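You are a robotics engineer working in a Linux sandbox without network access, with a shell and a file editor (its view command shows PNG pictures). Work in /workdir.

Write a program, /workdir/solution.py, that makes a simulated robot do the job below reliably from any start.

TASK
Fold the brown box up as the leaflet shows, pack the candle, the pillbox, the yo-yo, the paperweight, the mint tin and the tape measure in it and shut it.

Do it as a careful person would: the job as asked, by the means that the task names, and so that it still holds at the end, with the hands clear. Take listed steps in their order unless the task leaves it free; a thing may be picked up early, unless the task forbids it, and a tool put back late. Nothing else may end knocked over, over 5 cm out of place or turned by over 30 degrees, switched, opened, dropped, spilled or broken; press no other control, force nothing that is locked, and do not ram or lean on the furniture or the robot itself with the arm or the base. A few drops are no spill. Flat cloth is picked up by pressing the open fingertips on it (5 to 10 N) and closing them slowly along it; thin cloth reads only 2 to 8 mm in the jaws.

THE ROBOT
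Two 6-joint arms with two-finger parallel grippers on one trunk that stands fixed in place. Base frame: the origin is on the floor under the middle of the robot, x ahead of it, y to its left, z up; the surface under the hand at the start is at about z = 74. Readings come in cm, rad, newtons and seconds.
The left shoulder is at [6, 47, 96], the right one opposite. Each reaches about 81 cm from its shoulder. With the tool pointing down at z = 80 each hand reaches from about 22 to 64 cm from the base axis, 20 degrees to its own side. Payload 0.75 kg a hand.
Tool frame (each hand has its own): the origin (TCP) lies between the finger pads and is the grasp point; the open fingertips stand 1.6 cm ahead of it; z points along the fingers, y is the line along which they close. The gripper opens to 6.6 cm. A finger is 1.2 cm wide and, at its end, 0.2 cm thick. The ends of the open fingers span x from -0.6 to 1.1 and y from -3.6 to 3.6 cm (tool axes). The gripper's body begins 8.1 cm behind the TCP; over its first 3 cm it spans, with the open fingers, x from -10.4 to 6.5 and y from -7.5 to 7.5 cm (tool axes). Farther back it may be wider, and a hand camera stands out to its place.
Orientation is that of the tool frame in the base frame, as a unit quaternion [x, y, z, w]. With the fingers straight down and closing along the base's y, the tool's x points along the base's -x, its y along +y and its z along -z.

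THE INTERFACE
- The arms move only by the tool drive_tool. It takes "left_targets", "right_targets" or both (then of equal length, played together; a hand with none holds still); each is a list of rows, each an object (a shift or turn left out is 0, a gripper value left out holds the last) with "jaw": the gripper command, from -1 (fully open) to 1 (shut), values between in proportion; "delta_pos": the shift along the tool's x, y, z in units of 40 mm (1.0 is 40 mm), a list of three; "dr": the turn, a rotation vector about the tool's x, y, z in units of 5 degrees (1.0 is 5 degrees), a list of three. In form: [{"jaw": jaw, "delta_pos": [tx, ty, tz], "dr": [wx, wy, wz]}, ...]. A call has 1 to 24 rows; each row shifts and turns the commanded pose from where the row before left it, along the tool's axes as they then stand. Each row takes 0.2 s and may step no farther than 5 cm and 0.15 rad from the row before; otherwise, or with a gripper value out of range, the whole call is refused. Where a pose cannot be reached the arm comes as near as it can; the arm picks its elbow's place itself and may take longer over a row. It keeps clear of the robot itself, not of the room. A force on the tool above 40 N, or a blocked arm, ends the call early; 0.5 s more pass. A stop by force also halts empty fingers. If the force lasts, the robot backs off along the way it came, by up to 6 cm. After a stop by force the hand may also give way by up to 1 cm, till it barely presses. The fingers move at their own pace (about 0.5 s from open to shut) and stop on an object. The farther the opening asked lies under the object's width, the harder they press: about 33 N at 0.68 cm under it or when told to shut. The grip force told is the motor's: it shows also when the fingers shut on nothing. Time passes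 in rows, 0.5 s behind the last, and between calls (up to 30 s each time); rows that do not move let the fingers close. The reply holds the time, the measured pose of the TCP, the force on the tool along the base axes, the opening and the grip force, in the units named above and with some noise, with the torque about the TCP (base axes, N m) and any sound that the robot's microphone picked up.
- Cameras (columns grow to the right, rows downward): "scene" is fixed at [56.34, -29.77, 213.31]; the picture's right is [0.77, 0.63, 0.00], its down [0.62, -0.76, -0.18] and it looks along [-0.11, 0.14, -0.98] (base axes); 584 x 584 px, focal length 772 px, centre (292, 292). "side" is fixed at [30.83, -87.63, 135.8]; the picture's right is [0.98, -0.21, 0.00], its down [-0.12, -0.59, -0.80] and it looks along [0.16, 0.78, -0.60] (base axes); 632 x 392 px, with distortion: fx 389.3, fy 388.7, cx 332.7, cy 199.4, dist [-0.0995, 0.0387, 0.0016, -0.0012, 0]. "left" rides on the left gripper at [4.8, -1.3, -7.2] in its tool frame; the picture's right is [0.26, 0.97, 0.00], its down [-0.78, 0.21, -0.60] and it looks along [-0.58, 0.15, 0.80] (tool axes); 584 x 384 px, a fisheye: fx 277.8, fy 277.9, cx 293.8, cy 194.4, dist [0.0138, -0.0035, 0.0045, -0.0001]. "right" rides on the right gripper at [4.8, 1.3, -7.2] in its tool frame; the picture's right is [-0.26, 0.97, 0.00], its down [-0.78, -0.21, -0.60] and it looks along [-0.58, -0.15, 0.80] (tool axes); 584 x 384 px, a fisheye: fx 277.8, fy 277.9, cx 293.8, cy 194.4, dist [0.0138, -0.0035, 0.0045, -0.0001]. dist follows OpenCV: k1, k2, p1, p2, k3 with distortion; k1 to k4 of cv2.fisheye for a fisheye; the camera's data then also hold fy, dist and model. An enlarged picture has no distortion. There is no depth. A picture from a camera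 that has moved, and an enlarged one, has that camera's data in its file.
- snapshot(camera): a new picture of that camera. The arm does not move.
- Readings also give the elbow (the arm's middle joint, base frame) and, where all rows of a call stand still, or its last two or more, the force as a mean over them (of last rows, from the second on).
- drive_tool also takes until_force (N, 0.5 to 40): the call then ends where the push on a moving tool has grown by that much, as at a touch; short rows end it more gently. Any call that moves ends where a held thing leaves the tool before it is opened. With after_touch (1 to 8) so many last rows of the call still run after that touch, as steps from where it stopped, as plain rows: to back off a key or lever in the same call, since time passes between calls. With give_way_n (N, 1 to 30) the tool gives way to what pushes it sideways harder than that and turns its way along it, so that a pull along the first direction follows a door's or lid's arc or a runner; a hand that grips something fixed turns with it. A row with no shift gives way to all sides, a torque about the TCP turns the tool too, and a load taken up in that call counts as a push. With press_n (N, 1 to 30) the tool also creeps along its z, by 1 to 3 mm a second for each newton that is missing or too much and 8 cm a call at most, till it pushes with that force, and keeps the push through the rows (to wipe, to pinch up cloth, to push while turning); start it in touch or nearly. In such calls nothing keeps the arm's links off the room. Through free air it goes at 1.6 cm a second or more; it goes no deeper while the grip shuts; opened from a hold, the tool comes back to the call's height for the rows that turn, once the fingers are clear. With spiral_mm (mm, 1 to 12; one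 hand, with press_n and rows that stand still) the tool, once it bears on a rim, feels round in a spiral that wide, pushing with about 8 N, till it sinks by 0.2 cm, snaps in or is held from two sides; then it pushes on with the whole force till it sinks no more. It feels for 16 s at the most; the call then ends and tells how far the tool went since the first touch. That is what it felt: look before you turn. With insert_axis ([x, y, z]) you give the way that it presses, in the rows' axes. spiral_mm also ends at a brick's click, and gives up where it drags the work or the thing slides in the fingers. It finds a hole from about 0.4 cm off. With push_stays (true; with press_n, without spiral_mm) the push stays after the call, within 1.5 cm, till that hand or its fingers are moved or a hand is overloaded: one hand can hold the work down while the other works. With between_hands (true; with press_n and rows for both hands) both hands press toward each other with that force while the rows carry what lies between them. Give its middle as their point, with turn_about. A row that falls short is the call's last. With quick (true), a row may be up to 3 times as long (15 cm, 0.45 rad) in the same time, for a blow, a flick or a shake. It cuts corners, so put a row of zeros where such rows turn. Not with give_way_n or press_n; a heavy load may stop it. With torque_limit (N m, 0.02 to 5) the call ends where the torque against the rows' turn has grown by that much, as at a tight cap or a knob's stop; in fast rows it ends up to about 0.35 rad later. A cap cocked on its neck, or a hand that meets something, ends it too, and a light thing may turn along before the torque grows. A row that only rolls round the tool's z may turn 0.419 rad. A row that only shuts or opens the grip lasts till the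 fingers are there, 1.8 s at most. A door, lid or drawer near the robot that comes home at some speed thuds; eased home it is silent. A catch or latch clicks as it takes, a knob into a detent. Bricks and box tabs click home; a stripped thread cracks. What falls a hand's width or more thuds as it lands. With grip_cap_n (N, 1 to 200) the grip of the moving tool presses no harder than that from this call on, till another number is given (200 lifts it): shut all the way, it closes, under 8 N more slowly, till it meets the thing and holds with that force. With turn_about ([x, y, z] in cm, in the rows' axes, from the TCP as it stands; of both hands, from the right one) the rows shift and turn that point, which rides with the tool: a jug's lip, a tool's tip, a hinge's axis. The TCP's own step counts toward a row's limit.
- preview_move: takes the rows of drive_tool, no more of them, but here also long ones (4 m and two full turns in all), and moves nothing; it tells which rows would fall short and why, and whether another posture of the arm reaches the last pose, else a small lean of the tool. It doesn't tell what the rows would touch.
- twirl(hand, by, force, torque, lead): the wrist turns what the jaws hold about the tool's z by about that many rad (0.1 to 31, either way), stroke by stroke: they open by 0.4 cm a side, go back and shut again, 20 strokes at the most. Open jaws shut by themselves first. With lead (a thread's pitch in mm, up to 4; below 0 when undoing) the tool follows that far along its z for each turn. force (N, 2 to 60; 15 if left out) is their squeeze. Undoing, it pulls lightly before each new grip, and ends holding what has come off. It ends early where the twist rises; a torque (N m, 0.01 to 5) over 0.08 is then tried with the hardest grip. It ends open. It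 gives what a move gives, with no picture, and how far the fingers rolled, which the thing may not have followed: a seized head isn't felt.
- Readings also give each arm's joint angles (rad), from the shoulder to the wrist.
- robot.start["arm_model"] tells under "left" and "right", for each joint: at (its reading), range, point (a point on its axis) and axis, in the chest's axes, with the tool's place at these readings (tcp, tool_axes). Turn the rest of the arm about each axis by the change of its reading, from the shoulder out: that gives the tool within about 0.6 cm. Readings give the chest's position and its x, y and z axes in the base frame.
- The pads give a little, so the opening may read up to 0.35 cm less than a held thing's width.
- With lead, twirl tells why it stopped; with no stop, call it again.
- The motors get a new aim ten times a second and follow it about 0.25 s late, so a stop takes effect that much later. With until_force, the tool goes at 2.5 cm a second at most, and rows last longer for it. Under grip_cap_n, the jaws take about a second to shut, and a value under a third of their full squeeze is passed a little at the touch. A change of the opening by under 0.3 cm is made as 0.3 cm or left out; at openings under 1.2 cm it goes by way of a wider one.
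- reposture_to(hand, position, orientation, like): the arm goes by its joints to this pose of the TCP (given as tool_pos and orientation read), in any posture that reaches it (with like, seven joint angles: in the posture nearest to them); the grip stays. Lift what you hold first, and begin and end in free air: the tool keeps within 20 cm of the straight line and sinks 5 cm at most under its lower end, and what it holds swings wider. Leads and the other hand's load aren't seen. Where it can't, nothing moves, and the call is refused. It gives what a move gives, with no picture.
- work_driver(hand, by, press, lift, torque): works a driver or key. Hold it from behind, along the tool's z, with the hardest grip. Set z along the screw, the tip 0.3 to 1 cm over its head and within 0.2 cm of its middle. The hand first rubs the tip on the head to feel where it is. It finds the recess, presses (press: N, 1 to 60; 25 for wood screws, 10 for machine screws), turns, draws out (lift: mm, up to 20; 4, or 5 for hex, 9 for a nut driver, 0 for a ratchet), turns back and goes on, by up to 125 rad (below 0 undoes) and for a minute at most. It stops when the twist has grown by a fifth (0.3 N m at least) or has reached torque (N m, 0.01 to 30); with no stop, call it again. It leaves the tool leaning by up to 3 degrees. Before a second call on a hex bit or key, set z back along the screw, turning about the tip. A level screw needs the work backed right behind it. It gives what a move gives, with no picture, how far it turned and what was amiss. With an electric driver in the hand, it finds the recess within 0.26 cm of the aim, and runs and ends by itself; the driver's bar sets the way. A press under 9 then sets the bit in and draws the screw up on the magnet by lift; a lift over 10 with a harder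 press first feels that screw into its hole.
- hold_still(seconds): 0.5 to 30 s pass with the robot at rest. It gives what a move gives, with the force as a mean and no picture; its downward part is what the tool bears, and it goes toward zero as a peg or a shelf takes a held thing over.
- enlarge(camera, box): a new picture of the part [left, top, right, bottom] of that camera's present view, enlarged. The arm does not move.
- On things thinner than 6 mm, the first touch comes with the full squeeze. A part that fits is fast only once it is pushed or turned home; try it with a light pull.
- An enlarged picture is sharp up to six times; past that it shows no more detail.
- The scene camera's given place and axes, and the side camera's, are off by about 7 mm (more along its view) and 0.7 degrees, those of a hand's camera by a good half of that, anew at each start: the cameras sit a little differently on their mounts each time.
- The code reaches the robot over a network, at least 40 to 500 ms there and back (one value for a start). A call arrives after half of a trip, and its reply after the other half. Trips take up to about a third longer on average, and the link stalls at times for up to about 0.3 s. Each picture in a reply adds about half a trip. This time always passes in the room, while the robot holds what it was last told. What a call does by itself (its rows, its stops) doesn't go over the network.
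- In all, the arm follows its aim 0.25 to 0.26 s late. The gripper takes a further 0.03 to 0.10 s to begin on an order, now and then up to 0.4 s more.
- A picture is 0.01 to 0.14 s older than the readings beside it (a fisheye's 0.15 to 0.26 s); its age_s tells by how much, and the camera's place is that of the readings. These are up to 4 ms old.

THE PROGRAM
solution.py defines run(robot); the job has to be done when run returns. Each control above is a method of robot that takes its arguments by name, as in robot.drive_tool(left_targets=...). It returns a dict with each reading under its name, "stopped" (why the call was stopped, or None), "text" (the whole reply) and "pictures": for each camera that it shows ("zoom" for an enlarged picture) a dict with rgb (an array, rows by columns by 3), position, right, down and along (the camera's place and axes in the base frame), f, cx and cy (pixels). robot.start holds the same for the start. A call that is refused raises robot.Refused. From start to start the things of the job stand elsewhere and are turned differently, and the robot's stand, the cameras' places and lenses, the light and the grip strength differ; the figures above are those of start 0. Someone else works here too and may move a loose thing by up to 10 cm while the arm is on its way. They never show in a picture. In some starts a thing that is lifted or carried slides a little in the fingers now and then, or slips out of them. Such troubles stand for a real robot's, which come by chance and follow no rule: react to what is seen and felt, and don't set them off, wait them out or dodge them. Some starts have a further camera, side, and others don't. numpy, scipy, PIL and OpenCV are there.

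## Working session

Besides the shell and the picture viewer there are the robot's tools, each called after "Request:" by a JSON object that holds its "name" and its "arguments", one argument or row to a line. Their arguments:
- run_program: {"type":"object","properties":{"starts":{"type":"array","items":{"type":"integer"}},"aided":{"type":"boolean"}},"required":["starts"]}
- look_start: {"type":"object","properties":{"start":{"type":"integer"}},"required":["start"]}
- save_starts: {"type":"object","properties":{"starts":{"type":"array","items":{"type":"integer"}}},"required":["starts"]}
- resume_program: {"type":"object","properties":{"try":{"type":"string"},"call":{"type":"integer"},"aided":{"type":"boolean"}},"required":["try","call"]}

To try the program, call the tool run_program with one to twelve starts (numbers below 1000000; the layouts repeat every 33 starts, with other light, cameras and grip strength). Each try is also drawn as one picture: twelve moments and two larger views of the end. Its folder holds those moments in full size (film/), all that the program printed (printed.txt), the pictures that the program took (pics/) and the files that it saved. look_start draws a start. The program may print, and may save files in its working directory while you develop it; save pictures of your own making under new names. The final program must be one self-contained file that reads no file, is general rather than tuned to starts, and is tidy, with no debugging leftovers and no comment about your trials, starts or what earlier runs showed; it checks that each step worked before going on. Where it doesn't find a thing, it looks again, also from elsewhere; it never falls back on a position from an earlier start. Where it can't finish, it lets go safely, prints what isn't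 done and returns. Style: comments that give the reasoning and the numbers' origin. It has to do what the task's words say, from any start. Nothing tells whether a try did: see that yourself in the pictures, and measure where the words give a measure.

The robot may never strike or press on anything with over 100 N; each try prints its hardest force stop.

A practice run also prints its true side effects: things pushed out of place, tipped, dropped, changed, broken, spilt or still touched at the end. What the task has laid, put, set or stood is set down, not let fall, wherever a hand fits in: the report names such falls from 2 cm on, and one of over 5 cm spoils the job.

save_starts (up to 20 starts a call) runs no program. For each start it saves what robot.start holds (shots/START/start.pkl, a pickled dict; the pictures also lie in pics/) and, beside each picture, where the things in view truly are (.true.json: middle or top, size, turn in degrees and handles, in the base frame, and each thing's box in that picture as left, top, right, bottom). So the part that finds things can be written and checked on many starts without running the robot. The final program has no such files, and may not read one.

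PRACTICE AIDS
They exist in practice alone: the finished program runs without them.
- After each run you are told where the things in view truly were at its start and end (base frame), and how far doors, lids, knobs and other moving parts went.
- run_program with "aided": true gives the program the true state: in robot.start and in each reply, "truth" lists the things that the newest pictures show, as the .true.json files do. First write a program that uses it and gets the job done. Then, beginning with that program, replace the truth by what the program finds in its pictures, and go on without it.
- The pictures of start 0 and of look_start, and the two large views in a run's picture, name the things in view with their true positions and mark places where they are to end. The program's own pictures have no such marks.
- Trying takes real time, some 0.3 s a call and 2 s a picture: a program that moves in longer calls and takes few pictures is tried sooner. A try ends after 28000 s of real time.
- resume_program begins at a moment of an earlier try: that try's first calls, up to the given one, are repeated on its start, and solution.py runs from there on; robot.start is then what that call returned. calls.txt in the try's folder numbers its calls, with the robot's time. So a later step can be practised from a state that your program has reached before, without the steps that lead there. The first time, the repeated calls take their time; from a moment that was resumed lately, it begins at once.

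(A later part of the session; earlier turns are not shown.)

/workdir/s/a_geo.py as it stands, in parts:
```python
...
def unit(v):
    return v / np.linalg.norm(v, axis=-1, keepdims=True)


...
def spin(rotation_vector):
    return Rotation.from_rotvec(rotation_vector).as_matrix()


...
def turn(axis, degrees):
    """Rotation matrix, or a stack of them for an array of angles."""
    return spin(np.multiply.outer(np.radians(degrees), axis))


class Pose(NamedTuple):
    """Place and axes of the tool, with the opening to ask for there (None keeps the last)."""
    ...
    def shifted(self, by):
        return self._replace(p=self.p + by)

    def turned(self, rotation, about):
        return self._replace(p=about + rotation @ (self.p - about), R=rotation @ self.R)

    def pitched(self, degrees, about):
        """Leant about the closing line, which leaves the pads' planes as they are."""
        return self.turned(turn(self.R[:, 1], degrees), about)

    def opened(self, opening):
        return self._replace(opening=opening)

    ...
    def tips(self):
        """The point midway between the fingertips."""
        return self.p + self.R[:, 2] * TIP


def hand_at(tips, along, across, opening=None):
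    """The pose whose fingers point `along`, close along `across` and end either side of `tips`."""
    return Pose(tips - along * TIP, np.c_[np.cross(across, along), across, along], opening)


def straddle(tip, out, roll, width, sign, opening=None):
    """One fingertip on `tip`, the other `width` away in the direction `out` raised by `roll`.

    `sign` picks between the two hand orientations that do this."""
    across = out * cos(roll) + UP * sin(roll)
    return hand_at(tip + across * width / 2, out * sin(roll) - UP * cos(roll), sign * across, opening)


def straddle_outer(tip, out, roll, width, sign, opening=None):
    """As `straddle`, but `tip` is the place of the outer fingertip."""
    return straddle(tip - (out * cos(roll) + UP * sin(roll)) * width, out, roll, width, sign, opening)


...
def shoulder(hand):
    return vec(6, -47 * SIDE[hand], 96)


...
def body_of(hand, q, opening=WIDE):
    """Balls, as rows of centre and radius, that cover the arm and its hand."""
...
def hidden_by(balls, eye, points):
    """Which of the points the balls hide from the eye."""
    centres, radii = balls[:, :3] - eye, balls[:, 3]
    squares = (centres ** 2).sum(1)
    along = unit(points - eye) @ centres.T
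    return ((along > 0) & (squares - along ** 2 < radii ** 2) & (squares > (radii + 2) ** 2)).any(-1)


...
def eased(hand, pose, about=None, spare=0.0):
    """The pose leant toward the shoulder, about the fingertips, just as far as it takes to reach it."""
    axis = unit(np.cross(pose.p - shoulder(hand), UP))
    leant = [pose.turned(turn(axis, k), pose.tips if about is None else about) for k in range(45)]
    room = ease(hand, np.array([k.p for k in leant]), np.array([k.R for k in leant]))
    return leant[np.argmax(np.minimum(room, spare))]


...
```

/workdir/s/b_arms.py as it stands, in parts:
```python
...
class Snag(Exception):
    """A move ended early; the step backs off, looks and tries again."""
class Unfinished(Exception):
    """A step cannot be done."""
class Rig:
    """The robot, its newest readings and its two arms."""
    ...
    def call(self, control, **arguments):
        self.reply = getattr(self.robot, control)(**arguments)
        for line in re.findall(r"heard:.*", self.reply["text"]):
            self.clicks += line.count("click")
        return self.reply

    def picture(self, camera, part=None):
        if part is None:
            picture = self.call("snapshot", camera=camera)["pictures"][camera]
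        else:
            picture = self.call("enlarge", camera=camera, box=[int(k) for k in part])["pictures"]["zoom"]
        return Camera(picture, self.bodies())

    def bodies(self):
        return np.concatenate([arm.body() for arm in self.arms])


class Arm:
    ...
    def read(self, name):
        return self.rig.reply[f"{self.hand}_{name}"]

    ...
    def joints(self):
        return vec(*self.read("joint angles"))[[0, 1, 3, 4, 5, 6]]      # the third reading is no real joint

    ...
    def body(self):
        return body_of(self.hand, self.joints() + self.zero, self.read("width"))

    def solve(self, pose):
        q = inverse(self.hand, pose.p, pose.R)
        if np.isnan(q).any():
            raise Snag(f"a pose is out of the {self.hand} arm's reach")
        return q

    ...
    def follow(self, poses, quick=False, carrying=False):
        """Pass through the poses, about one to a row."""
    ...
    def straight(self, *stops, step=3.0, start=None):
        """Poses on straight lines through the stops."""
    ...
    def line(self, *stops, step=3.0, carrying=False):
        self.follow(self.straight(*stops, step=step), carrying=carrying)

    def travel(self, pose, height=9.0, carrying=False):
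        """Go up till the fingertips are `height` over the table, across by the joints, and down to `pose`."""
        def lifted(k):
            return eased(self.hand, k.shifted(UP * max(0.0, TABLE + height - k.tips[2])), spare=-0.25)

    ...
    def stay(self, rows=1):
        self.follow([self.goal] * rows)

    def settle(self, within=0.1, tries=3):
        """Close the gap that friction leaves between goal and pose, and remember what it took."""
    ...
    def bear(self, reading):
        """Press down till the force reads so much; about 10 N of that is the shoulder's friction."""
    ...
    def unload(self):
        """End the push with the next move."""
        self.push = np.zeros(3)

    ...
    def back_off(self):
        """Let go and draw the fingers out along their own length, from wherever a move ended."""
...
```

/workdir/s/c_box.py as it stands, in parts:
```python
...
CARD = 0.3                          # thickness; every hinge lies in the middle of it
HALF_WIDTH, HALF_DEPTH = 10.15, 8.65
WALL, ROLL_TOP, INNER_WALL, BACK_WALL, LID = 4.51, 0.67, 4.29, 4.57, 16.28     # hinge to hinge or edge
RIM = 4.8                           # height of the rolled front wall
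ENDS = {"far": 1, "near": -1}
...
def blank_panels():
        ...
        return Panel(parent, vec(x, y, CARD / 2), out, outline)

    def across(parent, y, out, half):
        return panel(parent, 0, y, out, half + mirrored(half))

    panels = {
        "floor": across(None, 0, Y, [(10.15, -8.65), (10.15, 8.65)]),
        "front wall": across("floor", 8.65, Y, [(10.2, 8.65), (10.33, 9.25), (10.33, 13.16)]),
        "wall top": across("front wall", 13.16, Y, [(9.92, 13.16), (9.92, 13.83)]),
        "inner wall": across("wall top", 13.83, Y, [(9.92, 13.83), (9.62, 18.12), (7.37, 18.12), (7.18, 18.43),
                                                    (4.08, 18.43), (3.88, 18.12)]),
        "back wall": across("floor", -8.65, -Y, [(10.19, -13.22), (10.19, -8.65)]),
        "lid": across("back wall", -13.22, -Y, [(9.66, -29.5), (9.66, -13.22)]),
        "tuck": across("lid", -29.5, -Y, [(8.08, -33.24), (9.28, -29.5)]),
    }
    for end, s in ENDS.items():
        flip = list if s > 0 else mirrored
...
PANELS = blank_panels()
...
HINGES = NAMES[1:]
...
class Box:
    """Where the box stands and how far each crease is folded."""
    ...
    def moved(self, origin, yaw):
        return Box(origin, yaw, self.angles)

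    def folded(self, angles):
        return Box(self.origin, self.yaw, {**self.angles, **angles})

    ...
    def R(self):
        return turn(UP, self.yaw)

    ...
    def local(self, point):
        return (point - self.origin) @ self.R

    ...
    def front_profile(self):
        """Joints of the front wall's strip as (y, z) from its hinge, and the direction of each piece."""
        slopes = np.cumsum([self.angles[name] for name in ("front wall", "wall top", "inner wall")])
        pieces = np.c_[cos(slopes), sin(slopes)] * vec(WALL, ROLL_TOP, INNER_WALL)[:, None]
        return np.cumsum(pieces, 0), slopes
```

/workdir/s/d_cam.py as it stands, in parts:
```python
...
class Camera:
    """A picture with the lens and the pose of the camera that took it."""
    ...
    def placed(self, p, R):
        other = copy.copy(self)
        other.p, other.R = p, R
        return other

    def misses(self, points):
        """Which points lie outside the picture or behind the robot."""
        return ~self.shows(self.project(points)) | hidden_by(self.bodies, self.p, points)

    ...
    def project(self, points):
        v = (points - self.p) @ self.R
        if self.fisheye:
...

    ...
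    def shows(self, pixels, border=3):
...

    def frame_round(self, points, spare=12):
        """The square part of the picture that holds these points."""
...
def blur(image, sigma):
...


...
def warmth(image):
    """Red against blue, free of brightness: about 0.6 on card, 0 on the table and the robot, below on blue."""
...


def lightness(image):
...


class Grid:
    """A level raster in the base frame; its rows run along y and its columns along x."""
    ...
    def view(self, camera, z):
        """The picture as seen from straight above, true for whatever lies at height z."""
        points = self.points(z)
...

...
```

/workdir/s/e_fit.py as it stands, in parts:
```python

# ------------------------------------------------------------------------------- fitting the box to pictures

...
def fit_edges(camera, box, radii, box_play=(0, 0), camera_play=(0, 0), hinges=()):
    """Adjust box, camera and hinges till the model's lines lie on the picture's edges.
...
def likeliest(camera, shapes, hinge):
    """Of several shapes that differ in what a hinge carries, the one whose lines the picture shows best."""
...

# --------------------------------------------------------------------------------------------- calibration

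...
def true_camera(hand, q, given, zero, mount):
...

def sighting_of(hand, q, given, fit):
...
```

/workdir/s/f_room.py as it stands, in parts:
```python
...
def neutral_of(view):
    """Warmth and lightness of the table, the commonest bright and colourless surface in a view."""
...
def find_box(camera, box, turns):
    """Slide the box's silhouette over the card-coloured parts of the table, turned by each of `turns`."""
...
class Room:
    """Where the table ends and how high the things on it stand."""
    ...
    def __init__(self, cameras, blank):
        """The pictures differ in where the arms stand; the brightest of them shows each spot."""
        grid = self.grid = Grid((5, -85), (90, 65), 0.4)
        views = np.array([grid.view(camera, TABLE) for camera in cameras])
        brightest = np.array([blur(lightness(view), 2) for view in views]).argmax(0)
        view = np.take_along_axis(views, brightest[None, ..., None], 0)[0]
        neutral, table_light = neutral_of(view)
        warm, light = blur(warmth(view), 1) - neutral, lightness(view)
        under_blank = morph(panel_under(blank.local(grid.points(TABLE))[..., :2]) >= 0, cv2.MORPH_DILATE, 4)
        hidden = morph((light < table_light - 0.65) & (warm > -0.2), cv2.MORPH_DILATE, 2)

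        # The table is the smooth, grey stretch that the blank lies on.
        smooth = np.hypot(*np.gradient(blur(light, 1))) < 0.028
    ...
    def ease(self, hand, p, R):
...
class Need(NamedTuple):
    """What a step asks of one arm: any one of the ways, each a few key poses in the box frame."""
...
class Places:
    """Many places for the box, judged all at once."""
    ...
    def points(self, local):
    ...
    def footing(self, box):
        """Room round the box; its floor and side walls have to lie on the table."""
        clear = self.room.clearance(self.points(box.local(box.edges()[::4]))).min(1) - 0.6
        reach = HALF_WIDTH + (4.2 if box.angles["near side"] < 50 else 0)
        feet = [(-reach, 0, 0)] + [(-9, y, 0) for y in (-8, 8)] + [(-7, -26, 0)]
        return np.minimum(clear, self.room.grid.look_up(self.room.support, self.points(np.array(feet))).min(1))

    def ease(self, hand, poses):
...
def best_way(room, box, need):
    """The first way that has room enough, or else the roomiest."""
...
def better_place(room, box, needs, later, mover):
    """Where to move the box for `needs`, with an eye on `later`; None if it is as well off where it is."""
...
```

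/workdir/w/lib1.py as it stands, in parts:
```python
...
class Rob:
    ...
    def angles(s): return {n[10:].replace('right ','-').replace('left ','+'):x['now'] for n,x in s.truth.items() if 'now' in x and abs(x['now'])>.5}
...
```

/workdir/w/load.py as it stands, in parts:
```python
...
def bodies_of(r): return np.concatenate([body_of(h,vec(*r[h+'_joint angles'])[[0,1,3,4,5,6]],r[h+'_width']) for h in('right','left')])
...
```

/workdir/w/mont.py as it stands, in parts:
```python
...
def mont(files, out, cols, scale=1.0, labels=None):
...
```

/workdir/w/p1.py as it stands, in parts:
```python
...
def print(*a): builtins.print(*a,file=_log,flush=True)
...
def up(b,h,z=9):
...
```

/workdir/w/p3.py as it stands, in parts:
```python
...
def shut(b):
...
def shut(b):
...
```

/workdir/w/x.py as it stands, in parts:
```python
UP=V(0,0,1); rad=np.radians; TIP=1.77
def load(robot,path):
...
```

View /workdir/w/m.png

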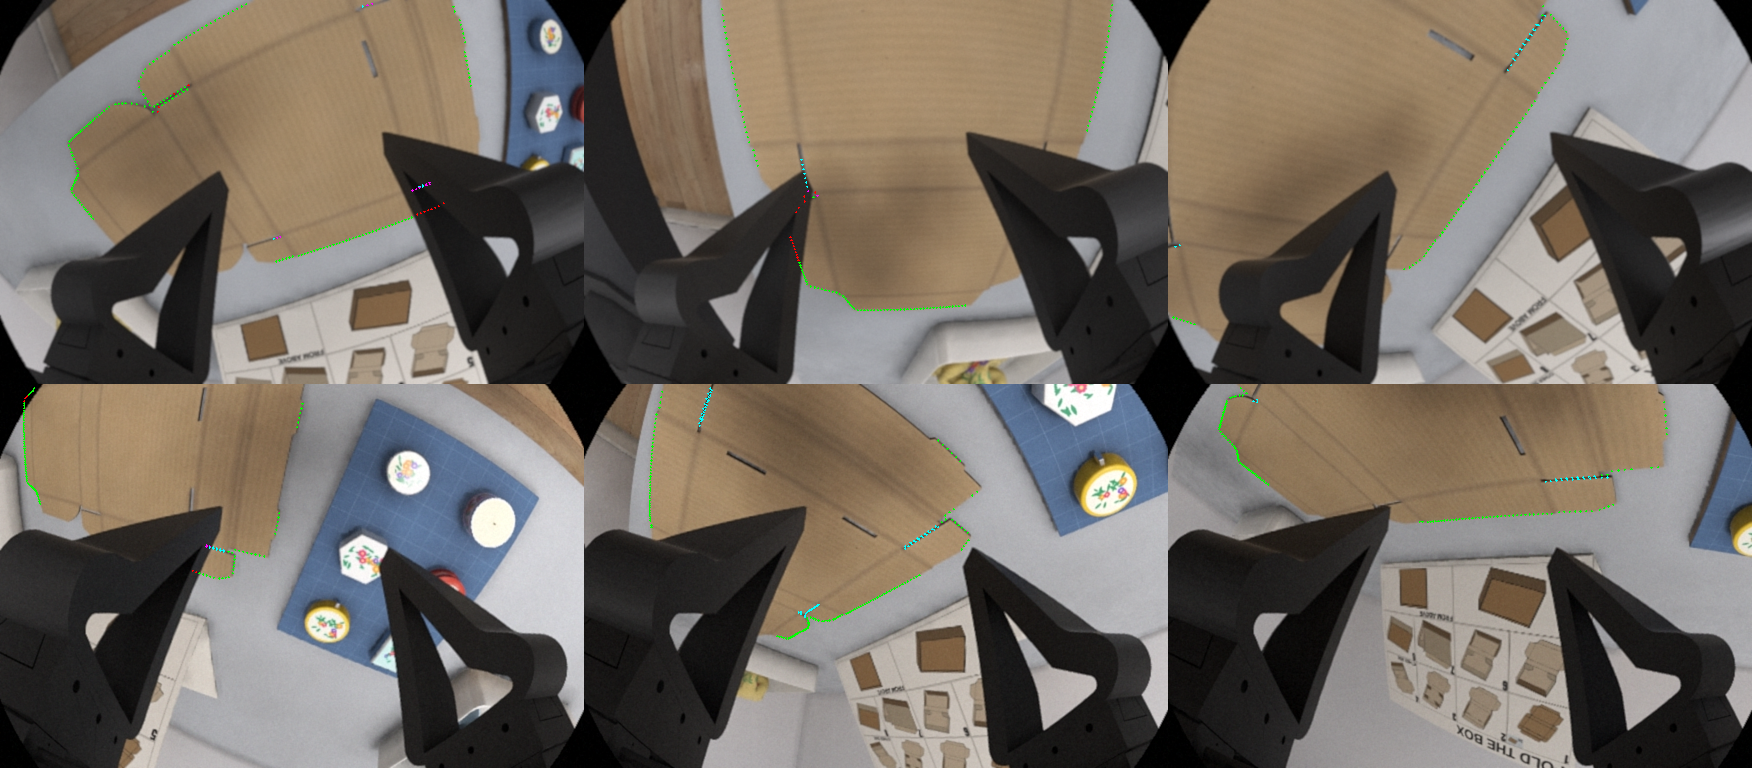

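```bash
cd /workdir; cat > s/g_steps.py <<'E'


# ------------------------------------------------------------------------------------------- folding steps
# All poses here are in the box frame. A step tells what room it needs, works, and is judged by the next look.

class Step:
    name = ""
    hinges = ()     # creases that the step may change a lot, in the order in which to look for them
    tries = 4

    def done(self, job):
        raise NotImplementedError

    def will_do(self, job):
        """Whether the job can go on although the tries are used up."""
        return False

    def needs(self, box):
        raise NotImplementedError

    def run(self, job):
        raise NotImplementedError


def blend(keys, count):
    """`count` + 1 rows spread evenly through a table of key rows."""
    places = np.linspace(0, len(keys) - 1, count + 1)
    return np.array([np.interp(places, range(len(keys)), column) for column in np.transpose(keys)]).T


def tipped(degrees):
    """Fingers pointing down and by this much toward the box's front."""
    return vec(0, sin(degrees), -cos(degrees))


class Pin:
    """A hand that holds the box down by pressing on its floor."""

    def __init__(self, hand, x, y, pitches, opening):
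        # The fingers close across the box, which turns the hand's bulky side away from the other hand.
        self.need = Need(hand, {k: [hand_at(vec(x, y, CARD), tipped(k), SIDE[hand] * X, opening)] for k in pitches})

    def press(self, job, glance=False):
        arm, pose = job.arms[self.need.hand], self.need.ways[job.way(self.need)][0]
        job.hover(arm, pose, glance=glance)
        arm.line(job.world(pose), step=1.5)
        arm.bear(23)


class Flap(NamedTuple):
    hinge: np.ndarray
    out: np.ndarray
    length: float
    sign: int


FLAPS = {"far side": Flap(PANELS["far side"].hinge, X, 4.55, -1),
         "near side": Flap(PANELS["near side"].hinge, -X, 4.55, 1),
         "far wing": Flap(PANELS["far wing"].hinge, X, 3.79, -1),
         "near wing": Flap(PANELS["near wing"].hinge, -X, 3.79, 1),
         "tuck": Flap(PANELS["tuck"].hinge, -Y, 3.74, -1),
         "wall top": Flap(vec(0, 13.5, CARD / 2), Y, 4.62, 1)}      # its two creases act as one


def bend_of(box):
    return box.angles["wall top"] + box.angles["inner wall"]


class Fold(Step):
    """Fold a flap with one hand: the inner fingertip holds the card down, the outer finger folds."""
    tries = 7
    ROLL = 48           # the hand rolls outward no farther, or its finger rail meets the table
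    PAD_LEAN = 6        # a finger's inner face falls back from its tip by this angle

    def __init__(self, hinge, wanted, least, bend_to):
        """The flap is to rest at `wanted` degrees, for which it is bent to `bend_to`."""
        self.name, self.hinges, self.flap = f"folding the {hinge}", (hinge,), FLAPS[hinge]
        self.wanted, self.least, self.bend_to = wanted, least, bend_to
        flap, signs = self.flap, (self.flap.sign, -self.flap.sign)
        self.lifting = Need("right", {(sign, roll): [straddle(flap.hinge, flap.out, k, flap.length, sign)
                                                     for k in (0, roll / 2, roll)]
                                      for roll in (45, 40) for sign in signs})
        self.pinching = Need("right", {(sign, lean): [self.pinch_pose(*k, sign, lean) for k in (
            (1.5, 0, WIDE), (1.5, 24, 5.5), (1.5, self.ROLL, 5), (3.9, 0, WIDE), (3.9, self.ROLL, 1))]
            for sign in signs for lean in (0, 10, -10, 18, -18)})

    def angle(self, box):
        return bend_of(box) if self.hinges == ("wall top",) else box.angles[self.hinges[0]]

    def done(self, job):
        return self.angle(job.box) >= self.wanted

    def will_do(self, job):
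        return self.angle(job.box) >= self.least

    def lies_flat(self, box):
        return self.angle(box) < 9      # the edge is then too low for a pad to get under it

    def needs(self, box):
        return [self.lifting, self.pinching] if self.lies_flat(box) else [self.pinching]

    def run(self, job):
        (self.lift if self.lies_flat(job.box) else self.pinch)(job, job.right)

    def lift(self, job, arm):
        """Pinch the flat flap between its cut edge and the seam of its crease, and roll it up."""
        flap, (sign, top) = self.flap, job.way(self.lifting)
        width = min(flap.length + 2.1, WIDE)
        foot = flap.hinge + flap.out * (flap.length + 0.45) - UP * CARD / 2
        level = -np.degrees(CARD / width) - 0.5     # one tip on the table and one on the card

        def standing(height, roll):
            return straddle_outer(foot + UP * height, flap.out, roll, width, sign, width)

        job.hover(arm, standing(0, -6))
        arm.line(job.world(standing(0.6, -6)))
        arm.settle()
        arm.line(job.world(standing(-0.1, -6)), step=0.4)
        arm.push = -5 * UP
        arm.line(job.world(standing(0, level)))
        arm.bear(26)
        held = arm.grip(0, cap=10)
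        seam = foot - flap.out * (held + width) / 2 + UP * CARD
        arm.follow(job.world(straddle(seam + UP * 0.2 * max(sin(roll), 0), flap.out, roll, held, sign))
                   for roll in np.linspace(level, top, 8)[1:])
        arm.unload()
        arm.follow(job.world(straddle(seam + UP * 0.3, flap.out, roll, gap, sign, gap))
                   for roll, gap in blend([(top, held), (10, WIDE)], 4)[1:])

    def pinch_pose(self, inset, roll, width, sign, lean, opening=None, rise=0.0):
        tip = self.flap.hinge - self.flap.out * inset + UP * CARD / 2
        # A fingertip that rolls or leans stands on its edge or corner, a little higher.
        raised = tip + UP * (rise + 0.15 * sin(roll) + 0.6 * abs(sin(lean)))
        return straddle(raised, self.flap.out, roll, width, sign, opening).pitched(lean * sign, tip)

    def pinch_plan(self, inset, start):
        """Rows of flap angle, hand roll and opening that keep the flap's edge on one spot of the outer pad."""
        def outer_face(angle):      # root, direction and edge, seen from the inner fingertip
            way = vec(cos(angle), sin(angle))
            root = vec(inset + way[1] * CARD / 2, -(way[0] + 1) * CARD / 2)
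            return root, way, root + self.flap.length * way

        spot, roll, rows = min(outer_face(start)[2][1], 2.2), 0.0, []
        for angle in np.linspace(start, self.bend_to, int(max(self.bend_to - start, 0) / 5) + 2):
            edge = outer_face(min(angle, 125))[2]
            follows = np.arctan2(edge[1], edge[0]) - np.arcsin(min(spot / np.linalg.norm(edge), 0.99))
            roll = min(self.ROLL, max(roll, np.degrees(follows)))
            hand = np.array([(cos(roll), sin(roll)), (-sin(roll), cos(roll))])
            root, way, edge = (hand @ k for k in outer_face(angle))
            width = edge[0] - max(edge[1], 0) * np.tan(np.radians(self.PAD_LEAN))
            if root[1] < 0 < way[1] - 1e-3:     # past upright it is the fingertip that bears on the face
                width = max(width * (edge[1] > 0), root[0] - way[0] * root[1] / way[1])
            # With the flap nearly in line with the pinch, closing would only crush it.
            if rows and (width < 0.5 or (roll == self.ROLL and angle - roll < 42 and angle < 95)):
                break
            rows.append((angle, roll, width))
        return np.array(rows)

    def pinch(self, job, arm):
        """Stand the inner fingertip inside the crease and close the outer finger over the raised flap."""
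        sign, lean = job.way(self.pinching)
        start = min(self.angle(job.box), 100)
        inset = min(3.9, WIDE - 0.5 - self.flap.length * cos(start) - sin(start) * CARD / 2)
        plan = self.pinch_plan(inset, start)
        _, roll, width = plan[0]

        def pose(roll, width, opening, rise=0.0):
            return self.pinch_pose(inset, roll, width, sign, lean, opening, rise)

        job.hover(arm, pose(roll, WIDE, WIDE))
        arm.line(job.world(pose(roll, WIDE, WIDE, 0.5)))
        arm.settle(0.12, 2)
        arm.push = -5 * UP
        arm.line(job.world(pose(roll, WIDE, WIDE)))
        arm.bear(22)
        arm.cap = 10
        arm.follow(job.world(pose(roll, gap, asked)) for gap, asked in blend([(WIDE, WIDE), (width, width - 0.8)], 3)[1:])
        for first in range(1, len(plan), 6):
            part = plan[first:first + 6]
            arm.cap = 10 if part[0, 0] < 100 else 20
            arm.follow(job.world(pose(roll, width, max(width - (0.8 if angle < 100 else 0.3), 0)))
                       for angle, roll, width in part)
            _, roll, width = part[-1]
            if arm.read("width") > width + 0.4:
                break
        arm.unload()
        arm.cap = 200
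        arm.follow(job.world(pose(roll, gap, gap, 0.2))
                   for roll, gap in blend([(roll, arm.read("width")), (15, WIDE)], 8)[1:])


class Ear(Step):
    """Turn an ear in: one fingertip stands on the floor and the other swings the ear round it.

    The outer finger leans away at first so that it pushes low; a push at the top would fold the side over."""
    # Heading of the outer finger, roll, opening, share of the lean.
    SWING = blend([(-38, 6, 6.6, 1), (-20, 5, 6.3, 1), (0, 4, 5.3, 0.75), (18, 4, 3.9, 0.33), (33, 4, 2.5, 0),
                   (40, 4, 1.0, 0)], 20)

    def __init__(self, end, place):
        self.name, self.hinges = f"turning the {end} {place} ear in", (f"{end} side", f"{end} {place} ear")
        self.along, self.inward = (Y if place == "front" else -Y), -ENDS[end] * X
        self.tip = self.along * 5.8 - self.inward * (HALF_WIDTH - 2.2) + UP * CARD
        self.need = Need("right", {(lean, sign): [self.pose(row, lean, sign) for row in self.SWING[::4]]
                                   for lean in (24, 20) for sign in (1, -1)})

    def pose(self, row, lean, sign, width=None):
        heading, roll, planned, share = row
        tip, width = self.tip + UP * 0.5 * sin(lean * share), width or planned
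        pose = straddle(tip, self.along * cos(heading) + self.inward * sin(heading), roll, width, sign, width)
        return pose.pitched(-lean * share * sign * self.inward[0] * self.along[1], tip)

    def done(self, job):
        return job.box.angles[self.hinges[1]] >= 55

    def will_do(self, job):
        return job.box.angles[self.hinges[1]] >= 42

    def needs(self, box):
        return [self.need]

    def run(self, job):
        arm, way = job.right, job.way(self.need)
        start, aside = self.pose(self.SWING[0], *way), 0.3 * self.along - 1.1 * self.inward
        job.hover(arm, start.shifted(aside))
        arm.line(job.world(start.shifted(aside + 0.6 * UP)))
        arm.line(job.world(start.shifted(0.5 * UP)), step=0.6)
        arm.settle(0.15, 2)
        arm.push = -5 * UP
        arm.line(job.world(start))
        arm.bear(21)
        arm.cap = 8
        for last in range(4, len(self.SWING), 4):
            arm.follow(job.world(self.pose(row, *way)) for row in self.SWING[last - 3:last + 1])
            if arm.read("width") > self.SWING[last, 2] + 0.5:
                break
        arm.follow(job.world(self.pose(self.SWING[last - k], *way, min(WIDE, self.SWING[last, 2] + k)))
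                   for k in range(1, 5))
        arm.cap = 200


FRONT_HINGE = PANELS["front wall"].hinge


class RaiseFront(Step):
    """The left finger gets under the bent-up inner wall and swings the whole strip up; the right pins the floor.

    It pushes 7.8 cm from the hinge, since a shorter lever bends the wall's top crease instead."""
    name, hinges = "raising the front wall", ("front wall",)
    # Fingertip from the hinge (y, z) and the hand's roll.
    STROKE = [(8.2, 0.5, -40), (7.9, 1.6, -40)] + [(7.8 * cos(k), 7.8 * sin(k), -40 + (k - 22) / 3)
                                                   for k in range(22, 107, 14)]
    RETREAT = [(3, 7.8, -25), (6, 7.5, -25), (8, 12, -20)]

    def __init__(self):
        self.pin = Pin("right", 4, -2, (20,), 4)
        keys = [(11.4, 2.5, -40), (10, 0.5, -40), self.STROKE[4], self.STROKE[-1]]
        self.need = Need("left", {pitch: [self.pose(*k, pitch) for k in keys] for pitch in (0, -8, 8)})

    @staticmethod
    def pose(y, z, roll, pitch):
        tip = FRONT_HINGE + vec(0, y, z)
        return straddle_outer(tip, Y, roll, 5.5, 1, 5.5).pitched(pitch, tip)

    def done(self, job):
        return job.box.angles["front wall"] >= 32

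    def needs(self, box):
        return [self.pin.need, self.need]

    def run(self, job):
        arm, pitch = job.left, job.way(self.need)
        end = max(job.box.front_profile()[0][2, 0], 7.5) + 0.7

        def through(*rows, step):
            arm.line(*(job.world(self.pose(*row, pitch)) for row in rows), step=step)

        self.pin.press(job, glance=True)
        job.hover(arm, self.pose(end + 1.5, 2.5, -40, pitch), glance=False)
        through((end + 1.5, 2.5, -40), (end, 0.5, -40), step=2.5)
        arm.settle()
        through(*self.STROKE, step=0.7)
        through(*self.RETREAT, step=2.5)


class RollFront(Step):
    """The left hand tips the inner wall over and squeezes the roll shut, then presses its tabs into the slots.

    The right holds a side wall upright: its ear then stops the front wall at 90 degrees, as the roll needs."""
    name, hinges = "rolling the inner wall into its slots", ("front wall",)
    # Inner fingertip from the hinge (y, z) and opening. The squeeze locks itself unless it is at floor level.
    OVER = [(3.5, 6.7, 4), (1.5, 7.3, 4), (-0.5, 7.4, 4)]
    DOWN = [(-2, 7.1, 4.3), (-3.1, 6.1, 4.8), (-3.5, 4.8, 5.2)]
    IN = [(-3.5, 3.4, 5.2), (-3.1, 2.4, 4.4), (-2.9, 2.2, 3.4)]
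    SQUEEZE = [(-2.5, 1.8, 2.8), (-2.4, 0.9, 2.7), (-2.4, 0, 2.7), (-1.9, 0, 1.9), (-1.4, 0, 1.1), (-0.8, 0, 0.3)]

    def __init__(self):
        self.holding = Need("right", {0: [self.hold(90), self.hold(90).shifted(5 * UP)]})
        keys = [(7, 6.3, 4), self.OVER[-1], self.IN[0], self.SQUEEZE[2], self.SQUEEZE[-1]]
        self.need = Need("left", {pitch: [self.pose(*k, pitch) for k in keys] for pitch in (0, -6, 6, -12, 12)})
        self.presses = 0

    @staticmethod
    def hold(angle):
        return hand_at(PANELS["near side"].hinge - 4 * Y + 1.8 * vec(-cos(angle), 0, sin(angle)), -UP, X)

    @staticmethod
    def pose(y, z, opening, pitch, x=-2.0):
        tip = FRONT_HINGE + vec(x, y, z + 0.5 * abs(sin(pitch)))
        return straddle(tip, Y, 0, max(opening, 0.97), 1, opening).pitched(pitch, tip)

    @staticmethod
    def rolled(box):
        return box.angles["front wall"] > 76 and bend_of(box) > 155

    def done(self, job):
        return self.rolled(job.box) and job.rig.clicks >= 2

    def will_do(self, job):
        return self.rolled(job.box)

    def needs(self, box):
        return [self.need] if self.rolled(box) else [self.holding, self.need]

    def run(self, job):
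        pitch = job.way(self.need)
        if self.rolled(job.box):
            # A tab that stayed out is pressed from right above it.
            self.presses += 1
            self.seat(job, pitch, 5.5 * (-1) ** self.presses, glance=True)
        else:
            job.rig.clicks = 0
            self.roll(job, pitch)
            self.seat(job, pitch, -2, glance=False)

    def roll(self, job, pitch):
        holder, arm = job.right, job.left

        def through(rows, push):
            arm.push = job.box.R @ vec(*push)
            arm.line(*(job.world(self.pose(*row, pitch)) for row in rows), step=0.6)

        side = self.hold(job.box.angles["near side"]).opened(3.5)
        job.hover(holder, side)
        holder.line(job.world(side))
        holder.settle(0.15, 2)
        holder.grip(0)
        holder.line(job.world(self.hold(90)), step=1)
        holder.settle(0.15, 2)
        holder.push = -4 * UP
        holder.stay()
        (_, corner, end), _ = job.box.front_profile()
        if bend_of(job.box) < 65:
            start, over, down = (end[0] + 1.6, end[1] - 1.2, 4), self.OVER, self.DOWN
        else:       # a strip that sprang back from an earlier try already hangs over the box
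            touch = corner + unit(end - corner) * 3.3
            start, over, down = (touch[0], touch[1] + 1.2, 5.2), [], [(-1.5, 5.8, 5.2), (-3, 4.6, 5.2)]
        job.hover(arm, self.pose(*start, pitch), rise=4, glance=False)
        arm.line(job.world(self.pose(*start, pitch)))
        arm.settle(0.2, 2)
        through(over, (0, -1.5, 0))
        through(down[:2], (0, -1, -3))
        through(down[2:] + self.IN, (0, 0, -3))
        holder.unload()
        holder.grip(4)
        through(self.SQUEEZE, (0, 0, -3))
        arm.unload()
        arm.grip(0)
        arm.grip(3.5)

    def seat(self, job, pitch, x, glance):
        arm, on_top = job.left, self.pose(-0.8, RIM, 0, pitch, x)
        job.hover(arm, on_top.opened(3.5), rise=3 + 4 * glance, glance=glance)
        arm.grip(0)
        arm.line(job.world(on_top.shifted(1.2 * UP)))
        arm.settle(0.1, 2)
        arm.line(job.world(on_top), step=0.5)
        for force in (18, 24, 30):
            arm.bear(force)
            if job.rig.clicks >= 2 and force > 18:
                break


class BackEars(Step):
    """Squeeze the back ears flat against the sides so that they rest square; half-way in they jam the back wall."""
    name, hinges = "squaring the back ears", ("far back ear", "near back ear")

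    def __init__(self):
        self.pin = Pin("left", 0, 3, (-15, -22, -5), 3)
        self.need = Need("right", {0: [self.pose(end, 2.6, y, 4.5) for end in ENDS for y in (-12, -6.4)]})

    @staticmethod
    def pose(end, inside, y, width):
        """The inner fingertip stands `inside` the side wall's crease."""
        return hand_at(vec(ENDS[end] * (HALF_WIDTH - inside + width / 2), y, 1.8), tipped(20), X, width)

    @staticmethod
    def open_ends(box, wanted):
        return [end for end in ENDS if box.angles[f"{end} back ear"] < wanted]

    def done(self, job):
        return not self.open_ends(job.box, 82)

    def will_do(self, job):
        return not self.open_ends(job.box, 72)

    def needs(self, box):
        return [self.pin.need, self.need]

    def run(self, job):
        arm, squeeze = job.right, blend([(2.6, -7, 4.5), (0.2, -6.4, 0.4)], 6)
        self.pin.press(job, glance=True)
        for end in self.open_ends(job.box, 82):
            job.hover(arm, self.pose(end, 2.6, -12, 4.5), glance=False)
            arm.line(job.world(self.pose(end, 2.6, -12, 4.5)))
            arm.settle(0.15, 2)
            arm.line(job.world(self.pose(end, *squeeze[0])), step=1)
            arm.cap = 15
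            arm.follow(job.world(self.pose(end, *row)) for row in squeeze[1:])
            arm.grip(0, cap=15)
            arm.follow([job.world(self.pose(end, *row)) for row in squeeze[::-1]]
                       + arm.straight(job.world(self.pose(end, 2.6, -10.5, 4.5)), step=0.6,
                                      start=job.world(self.pose(end, *squeeze[0]))))
            arm.cap = 200


BACK_HINGE = PANELS["back wall"].hinge


class RaiseBack(Step):
    """Swing back wall and lid upright by a wing, while the left hand pins the floor; they rest at about 30 degrees."""
    name, hinges = "raising the back wall", ("back wall",)

    def __init__(self):
        self.pin = Pin("left", 0, 3, (-15, -22, -5), 3)
        self.need = Need("right", {end: [self.pose(end, k) for k in (0, 45, 93)] for end in ENDS})

    @staticmethod
    def pose(end, angle):
        """The hand turns less than the wing, which slides round between the pads."""
        grip = BACK_HINGE + turn(X, -angle) @ (PANELS[f"{end} wing"].hinge + vec(0, 0.3, 1.55) - BACK_HINGE)
        return hand_at(grip, tipped(25 - 0.65 * angle), X)

    def done(self, job):
        return job.box.angles["back wall"] >= 22

    def needs(self, box):
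        return [self.pin.need, self.need]

    def run(self, job):
        arm, end, start = job.right, job.way(self.need), job.box.angles["back wall"]
        self.pin.press(job, glance=True)
        grip = self.pose(end, start).opened(3)
        job.hover(arm, grip.shifted(-4 * grip.R[:, 2]), rise=3, glance=False)
        arm.line(job.world(grip.shifted(-4 * grip.R[:, 2])), job.world(grip))
        arm.settle(0.15, 2)
        arm.grip(0, cap=10)
        arm.follow(job.world(self.pose(end, k)) for k in np.r_[np.linspace(start, 93, 22), np.linspace(93, 42, 12)])
        arm.grip(3)
        arm.line(arm.goal.shifted(-7 * arm.goal.R[:, 2]))


class Shut(Step):
    """The right hand pushes the lid over. The left pins the front wall with one fingertip, while the smooth back
    of its other finger funnels the sprung tuck in; that tuck then holds the lid shut."""
    name, hinges = "shutting the lid", ("back wall",)
    # Angles of the back wall and of the lid on it, up to where the tuck meets the funnel.
    SWING = [(55, 4), (88, 10), (89, 30), (89, 55), (88, 64)]
    ALONG = 11.5        # the fingertips push this far from the lid's hinge

    def __init__(self):
        self.pushing = Need("right", {0: [self.pusher(30, 0, 1.5, 14).shifted(-7 * Y)]
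                                      + [self.pusher(*k) for k in self.SWING[:-1] + [(89, 91)]]})
        self.funnel = Need("left", {pitch: [self.guide(pitch)] for pitch in (0, -8, 8)})

    @classmethod
    def pusher(cls, back, lid, off=0.0, along=None):
        slope = back + lid
        way, inward = vec(0, -cos(slope), sin(slope)), vec(0, sin(slope), cos(slope))
        pose = hand_at(BACK_HINGE + BACK_WALL * vec(0, -cos(back), sin(back)) + (along or cls.ALONG) * way + 2 * X,
                       tipped(np.clip(180 - slope, 25, 55)), X, 4)
        # A fingertip is 0.96 cm broad about a middle 0.28 cm off the tool's axis; its corner touches first.
        return pose.shifted(-inward * (off + CARD / 2 + 0.48 * abs(pose.R[:, 0] @ inward)) - 0.28 * pose.R[:, 0])

    @staticmethod
    def guide(pitch):
        tip = vec(-2, 8.25, RIM)
        return straddle_outer(tip, Y, -45, 0.9, 1, 0.9).pitched(pitch, tip)

    def done(self, job):
        return job.box.angles["back wall"] + job.box.angles["lid"] >= 174

    def needs(self, box):
        return [self.pushing, self.funnel]

    def run(self, job):
        arm, guide = job.right, job.left
        back, lid = job.box.angles["back wall"], job.box.angles["lid"]
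        on_wall = self.guide(job.way(self.funnel))
        job.hover(guide, on_wall)
        guide.line(job.world(on_wall.shifted(0.6 * UP)))
        guide.settle(0.08, 4)
        guide.line(job.world(on_wall), step=0.3)
        guide.bear(17)

        behind = self.pusher(back, lid, 1.5, 14).shifted(-7 * Y)
        job.hover(arm, behind, rise=4, glance=False)
        arm.line(job.world(behind), job.world(self.pusher(back, lid, 2.5)))
        keys = [(back, lid)] + [(b, max(k, lid)) for b, k in self.SWING if b + k > back + lid]
        arm.follow(job.world(self.pusher(*row)) for a, b in zip(keys, keys[1:])
                   for row in blend([a, b], int((sum(b) - sum(a)) / 5) + 2)[1:])
        # The tuck's edge is inside the wall once the lid is 10 degrees from level.
        for lid in np.arange(66, 96, 2):
            arm.follow([job.world(self.pusher(87.5, lid))])
            job.note(f"lid {lid}")
            if job.box.local(arm.pose().p)[2] <= self.pusher(87.5, 82).p[2]:
                break
        guide.unload()
        guide.line(guide.goal.shifted(-6 * guide.goal.R[:, 2]))
        job.note("guide off")
        arm.line(job.world(self.pusher(89, 90)), step=0.4)
        job.note("down")
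        arm.bear(18)
        job.rig.call("hold_still", seconds=8)
        job.note("pressed")
        arm.unload()
        arm.line(job.world(self.pusher(89, 90, 3)), step=0.5)
        job.note("off")


class Carry:
    """Take the box to another place: by a side wall once that stands, else by pressing on the floor and sliding."""

    def __init__(self, box):
        self.ends = [end for end in ENDS if box.angles[f"{end} side"] > 65]
        ways = {(end, sign): [hand_at(PANELS[f"{end} side"].hinge + 2.5 * vec(
            ENDS[end] * cos(box.angles[f"{end} side"]), 0, sin(box.angles[f"{end} side"])), -UP, sign * X, 3)]
            for end in self.ends for sign in (-1, 1)}
        self.need = Need("right", ways or {(y, k): [hand_at(vec(0, y, CARD), -UP, turn(UP, k) @ Y, WIDE)]
                                           for y in (-5, -11, 2) for k in (0, 90, -90)})

    def run(self, job, place):
        both = Places(job.room, np.array([job.box.origin, place.origin]), vec(job.box.yaw, place.yaw))
        arm = job.right
        pose = max(self.need.ways.values(), key=lambda poses: min(both.ease("right", poses).min(), 0.5))[0]
        job.hover(arm, pose)
        arm.line(job.world(pose), step=1.5)
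        if self.ends:
            arm.grip(0)
        else:
            arm.bear(22)
        job.box = place
        arm.line(job.world(pose.opened(None)), step=1)
        arm.unload()
        arm.grip(pose.opening)
E
cat > s/i_job.py <<'E'


# ------------------------------------------------------------------------------------------------- the job

# Calibration views in the blank's frame: fingertips (x, y, z), turn about the vertical, lean toward -y and +x.
VIEWS = {"right": [(-5, 0, 17, 0, 0, 0), (-3, -5, 11, -69, 0, 0), (3, 5, 10, -34, 23, 11), (1, -3, 10, 69, 17, -17),
                   (5, 7, 11, 126, -6, 23), (-5, 7, 9, 57, -17, 11), (-5, -10, 9, 11, 11, -23), (7, -5, 9, 137, 23, 0)],
         "left": [(-3, 21, 17, 0, 0, -11), (-1, 17, 11, -57, 11, -17), (1, 11, 11, -34, 23, -29),
                  (-3, 19, 10, -126, 17, -6), (-1, 9, 11, -92, 6, -34), (-7, 15, 10, 34, -6, -23),
                  (3, 19, 10, 69, 23, -17), (5, 17, 10, -137, 29, -17)]}


def view_poses(hand):
    return [hand_at(vec(x, y, z), -UP, Y, WIDE).turned(spin(np.radians([b, -a, 0])) @ turn(UP, heading), vec(x, y, z))
            for x, y, z, heading, a, b in VIEWS[hand]]


def parking_places(hand):
    """Poses close to the shoulder, with the hand hanging high over the table."""
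    outward = [turn(UP, SIDE[hand] * heading) for heading in range(-60, 61, 15)]
    return [hand_at(shoulder(hand) + R @ vec(out, 0, -2), -UP, R @ Y, WIDE) for R in outward for out in (24, 32)]


class Job:
    def __init__(self, robot):
        self.rig = Rig(robot)
        self.right, self.left = self.rig.arms
        self.arms = {arm.hand: arm for arm in self.rig.arms}
        self.whole = Camera(robot.start["pictures"]["scene"], self.rig.bodies())    # kept at its true pose
        self.given_R = self.whole.R
        self.box = Box((42, -15, TABLE), 0)
        self.room, self.overviews, self.sightings = None, [], []
        self.steps = [Fold("far side", 72, 62, 138), Fold("near side", 72, 62, 138),
                      Ear("near", "front"), Ear("near", "back"), Ear("far", "back"), Ear("far", "front"),
                      Fold("wall top", 16, 12, 58), RaiseFront(), RollFront(),
                      Fold("far wing", 85, 78, 172), Fold("near wing", 85, 78, 172), Fold("tuck", 63, 55, 128),
                      BackEars(), RaiseBack(), Shut()]

    def note(self, text):
        pass

    # ---- seeing

    def scene(self, points=None):
        """A scene picture at the camera's true pose: all of it, or enlarged round the points."""
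        camera = self.rig.picture("scene", None if points is None else self.whole.frame_round(points))
        return camera.placed(self.whole.p, self.whole.R @ self.given_R.T @ camera.R)

    def hand_view(self, arm):
        camera = self.rig.picture(arm.hand)
        given = Pose(camera.p, camera.R)
        return camera.placed(*true_camera(arm.hand, arm.joints(), given, arm.zero, arm.mount)[:2]), given

    def surround(self, spare):
        edges = self.box.edges()[::8]
        return np.concatenate([edges + spare * k for k in (X, -X, Y, -Y)])

    def clear_view(self, points):
        """Take the hands up and out of the scene camera's view of these points."""
        for arm in self.rig.arms:
            if not hidden_by(arm.body(), self.whole.p, points).any() and arm.pose().tips[2] > TABLE + 8:
                continue

            def cost(pose):
                q = arm.solve(pose)
                room = (self.room.ease if self.room else ease)(arm.hand, pose.p, pose.R)
                return (30 * hidden_by(body_of(arm.hand, q), self.whole.p, points).mean() + 5 * (room < 0)
                        + abs(q - arm.joints())[:3].sum() / 3)

            arm.unload()
            arm.cap = 200
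            arm.travel(min(parking_places(arm.hand), key=cost), self.headroom(), opening_early=False)

    def headroom(self):
        return max(self.box.edges()[:, 2].max() - TABLE + 4, 9)

    def look(self, hinges=()):
        """Find the box and the angles of its creases anew; `hinges` may have changed a lot."""
        for attempt in range(4):
            self.clear_view(self.surround(1 + 5 * attempt))
            if attempt:
                self.box = find_box(self.scene(), self.box, np.arange(-45, 46, 3))[0]
            fit = read_box(self.scene(self.surround(4)), self.box, hinges)
            if fit.share > 0.6 and fit.camera.shows(fit.camera.project(fit.box.edges())).mean() > 0.9:
                self.box = fit.box
                return
        raise Unfinished("the box is not to be seen")

    def glance(self, arm):
        """Check with the hand's camera that the box still stands where it was seen."""
        camera, _ = self.hand_view(arm)
        fit = fit_edges(camera, self.box, (10, 6, 4, 3), camera_play=(0.25, 0.5))
        if fit.count >= 25 and (fit.share < 0.45 or np.linalg.norm(fit.camera.p - camera.p) > 0.9):
            raise Snag("the box has moved")

    def survey(self):
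        """Find the blank, and from its outline the true pose of the scene camera."""
        for attempt in range(4):
            self.overviews.append(self.scene() if attempt else self.whole)
            self.box, score = find_box(self.overviews[-1], self.box, np.arange(-180, 180, 3))
            self.clear_view(self.surround(3) if score > 1 else Grid((25, -55), (60, 25), 5).points(TABLE).reshape(-1, 3))
            self.overviews.append(self.scene())
            self.box = find_box(self.overviews[-1], self.box, np.arange(-180, 180, 3))[0]
            camera = self.scene(self.surround(4))
            fit = fit_edges(camera, self.box, (16, 10, 6, 4, 3, 2, 2), box_play=(2, 3), camera_play=(1.0, 0.7))
            if fit.share > 0.7:
                self.box = fit.box
                self.whole = self.whole.placed(fit.camera.p, fit.camera.R @ camera.R.T @ self.whole.R)
                self.blank = self.box
                self.map_room()
                return
        raise Unfinished("the blank is not to be seen")

    def map_room(self):
        self.room = Room([camera.placed(self.whole.p, self.whole.R) for camera in self.overviews], self.blank)

    def calibrate(self, arm):
        """Look at the blank from many sides to learn where the hand truly is."""
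        views = view_poses(arm.hand)
        for k in range(2 * len(views)):
            seen = sum(sighting.hand == arm.hand for sighting in self.sightings)
            if k >= len(views) and seen >= 6:
                break
            pose = eased(arm.hand, self.world(views[k % len(views)].shifted(3 * UP * (k // len(views)))), spare=1)
            if self.room.ease(arm.hand, pose.p, pose.R) < 0:
                continue
            arm.travel(pose)
            arm.settle(0.1, 1)
            camera, given = self.hand_view(arm)
            fit = fit_edges(camera, self.box, (40, 30, 20, 14, 9, 6, 4, 3, 3), camera_play=(1, 4))
            if fit.count >= 40 and fit.share > 0.75:
                self.sightings.append(sighting_of(arm.hand, arm.joints(), given, fit))
                self.put_right(calibrate(self.rig.arms, self.sightings, self.box.origin))
        if sum(sighting.hand == arm.hand for sighting in self.sightings) < 4:
            raise Unfinished(f"the {arm.hand} hand's camera does not find the blank")

    def put_right(self, change):
        self.sightings = [seen._replace(found=change(seen.found)) for seen in self.sightings]
        self.whole = self.whole.placed(*change(Pose(self.whole.p, self.whole.R))[:2])
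        self.box, self.blank = (box.put(change(Pose(box.origin, box.R))) for box in (self.box, self.blank))

    # ---- working

    def world(self, pose):
        return self.box.world(pose)

    def way(self, need):
        return best_way(self.room, self.box, need)

    def hover(self, arm, pose, rise=7.0, glance=True):
        """Bring a hand over a pose of the box frame."""
        arm.unload()
        arm.cap = 200
        arm.travel(eased(arm.hand, self.world(pose).shifted(rise * UP), spare=-0.25), self.headroom())
        if glance:
            self.glance(arm)

    def attempt(self, work, hinges=()):
        try:
            work()
        except Snag as snag:
            print(f"Stopped ({snag}); looking again.")
            for arm in self.rig.arms:
                arm.back_off()
        self.look(hinges)

    def make_room(self, needs, later):
        for _ in range(3):
            carry = Carry(self.box)
            place = better_place(self.room, self.box, needs, later, carry.need)
            if place is None:
                return
            self.attempt(lambda: carry.run(self, place))

    def work_through(self, step, later):
        for _ in range(step.tries):
            if step.done(self):
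                return
            self.make_room(step.needs(self.box), [need for other in later for need in other.needs(self.box)])
            self.attempt(lambda: step.run(self), step.hinges)
        if not (step.done(self) or step.will_do(self)):
            raise Unfinished(f"{step.name} does not take")

    def prepare(self):
        self.survey()
        self.calibrate(self.right)
        self.look()
        first = [need for step in self.steps[:2] for need in step.needs(self.box)]
        self.make_room(first + [self.steps[8].need._replace(ways={0: [k.shifted(6 * Y) for k in self.steps[8].need.ways[0]]})], first)
        self.calibrate(self.left)
        self.map_room()
        self.look()

    def run(self):
        try:
            self.prepare()
            while self.steps:
                self.work_through(self.steps[0], self.steps[1:3])
                self.steps.pop(0)
        except (Unfinished, Snag, self.rig.robot.Refused) as trouble:
            print(f"Giving up: {trouble}. Not done: {', '.join(step.name for step in self.steps)}.")
            for arm in self.rig.arms:
                arm.back_off()


def run(robot):
    Job(robot).run()
E
python3 - <<'E'
def sub(path,a,b):
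    s=open(path).read(); assert s.count(a)==1,(path,a,s.count(a)); open(path,'w').write(s.replace(a,b))
sub('s/c_box.py','''    def folded(self, angles):''','''    def put(self, pose):
        return self.moved(pose.p, np.degrees(np.arctan2(pose.R[1, 0], pose.R[0, 0])))

    def folded(self, angles):''')
sub('s/i_job.py',', opening_early=False','')
sub('s/b_arms.py','''eased(self.hand, k.shifted(UP * max(0.0, TABLE + height - k.tips[2])), spare=-0.25)''','''eased(self.hand, k.shifted(UP * max(0.0, TABLE + height - k.tips[2])), spare=-0.25)''')
sub('s/e_fit.py','''# --------------------------------------------------------------------------------------------- calibration''','''def shapes_of(box, hinge):
    """The shapes to choose from when a hinge may stand anywhere."""
    if hinge == "front wall":
        # The strip bends at its top crease first, and at the inner one when that is square.
        return [box.folded({hinge: wall, "wall top": min(bend, 88), "inner wall": max(bend - 88, 0)})
                for wall in range(0, 97, 6) for bend in range(0, 181, 12) if bend < 130 or wall > 40]
    if hinge == "back wall":
        return [box.folded({hinge: wall, "lid": lid}) for wall in range(0, 94, 3)
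                for lid in range(0, 94, 6) if lid < wall + 10]
    return [box.folded({hinge: angle}) for angle in range(0, 112, 3)]


def read_box(camera, box, hinges):
    """The box's place and folds in a scene picture, starting from what they were."""
    box = find_box(camera, box, np.arange(-12, 13, 3))[0]
    box = fit_edges(camera, box, (14, 9, 6, 4), box_play=(1.5, 3)).box
    for hinge in hinges:
        box = likeliest(camera, shapes_of(box, hinge), hinge)
    return fit_edges(camera, box, (4, 3, 2, 2), box_play=(0.5, 1), hinges=[k for k in HINGES if box.angles[k] > 4])


# --------------------------------------------------------------------------------------------- calibration''')
sub('s/f_room.py','''        brightest = np.array([blur(lightness(view), 2) for view in views]).argmax(0)''','''        behind = np.array([camera.misses(grid.points(TABLE)) for camera in cameras])
        brightest = (np.array([blur(lightness(view), 2) for view in views]) - 9 * behind).argmax(0)''')
E
cat > w/t3.py <<'E'
exec(open('/workdir/w/load.py').read())
ims=[]
for s in range(20):
    st,T=start(s); c=Camera(st['pictures']['scene'],bodies_of(st)); g=Grid((5,-85),(90,65),.4); v=g.view(c,74); n,tl=neutral_of(v)
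    w=blur(warmth(v),1)-n; l=lightness(v)-tl; hid=c.misses(g.points(74))
    a=np.dstack([128-w*600,128+l*200,128+w*600]); a[hid]*=.3; v=v[...,::-1].copy(); v[hid]*=.5
    ims.append(np.vstack([np.clip(k,0,255).astype(np.uint8)[::-1,::-1].transpose(1,0,2).copy() for k in(v,a)]))
mont([ims[k] for k in(0,1,4,9,12,13,15,16,18,19)],'w/m.png',5,1,[0,1,4,9,12,13,15,16,18,19])
E
python3 w/t3.py
```

```text
(no output)
```

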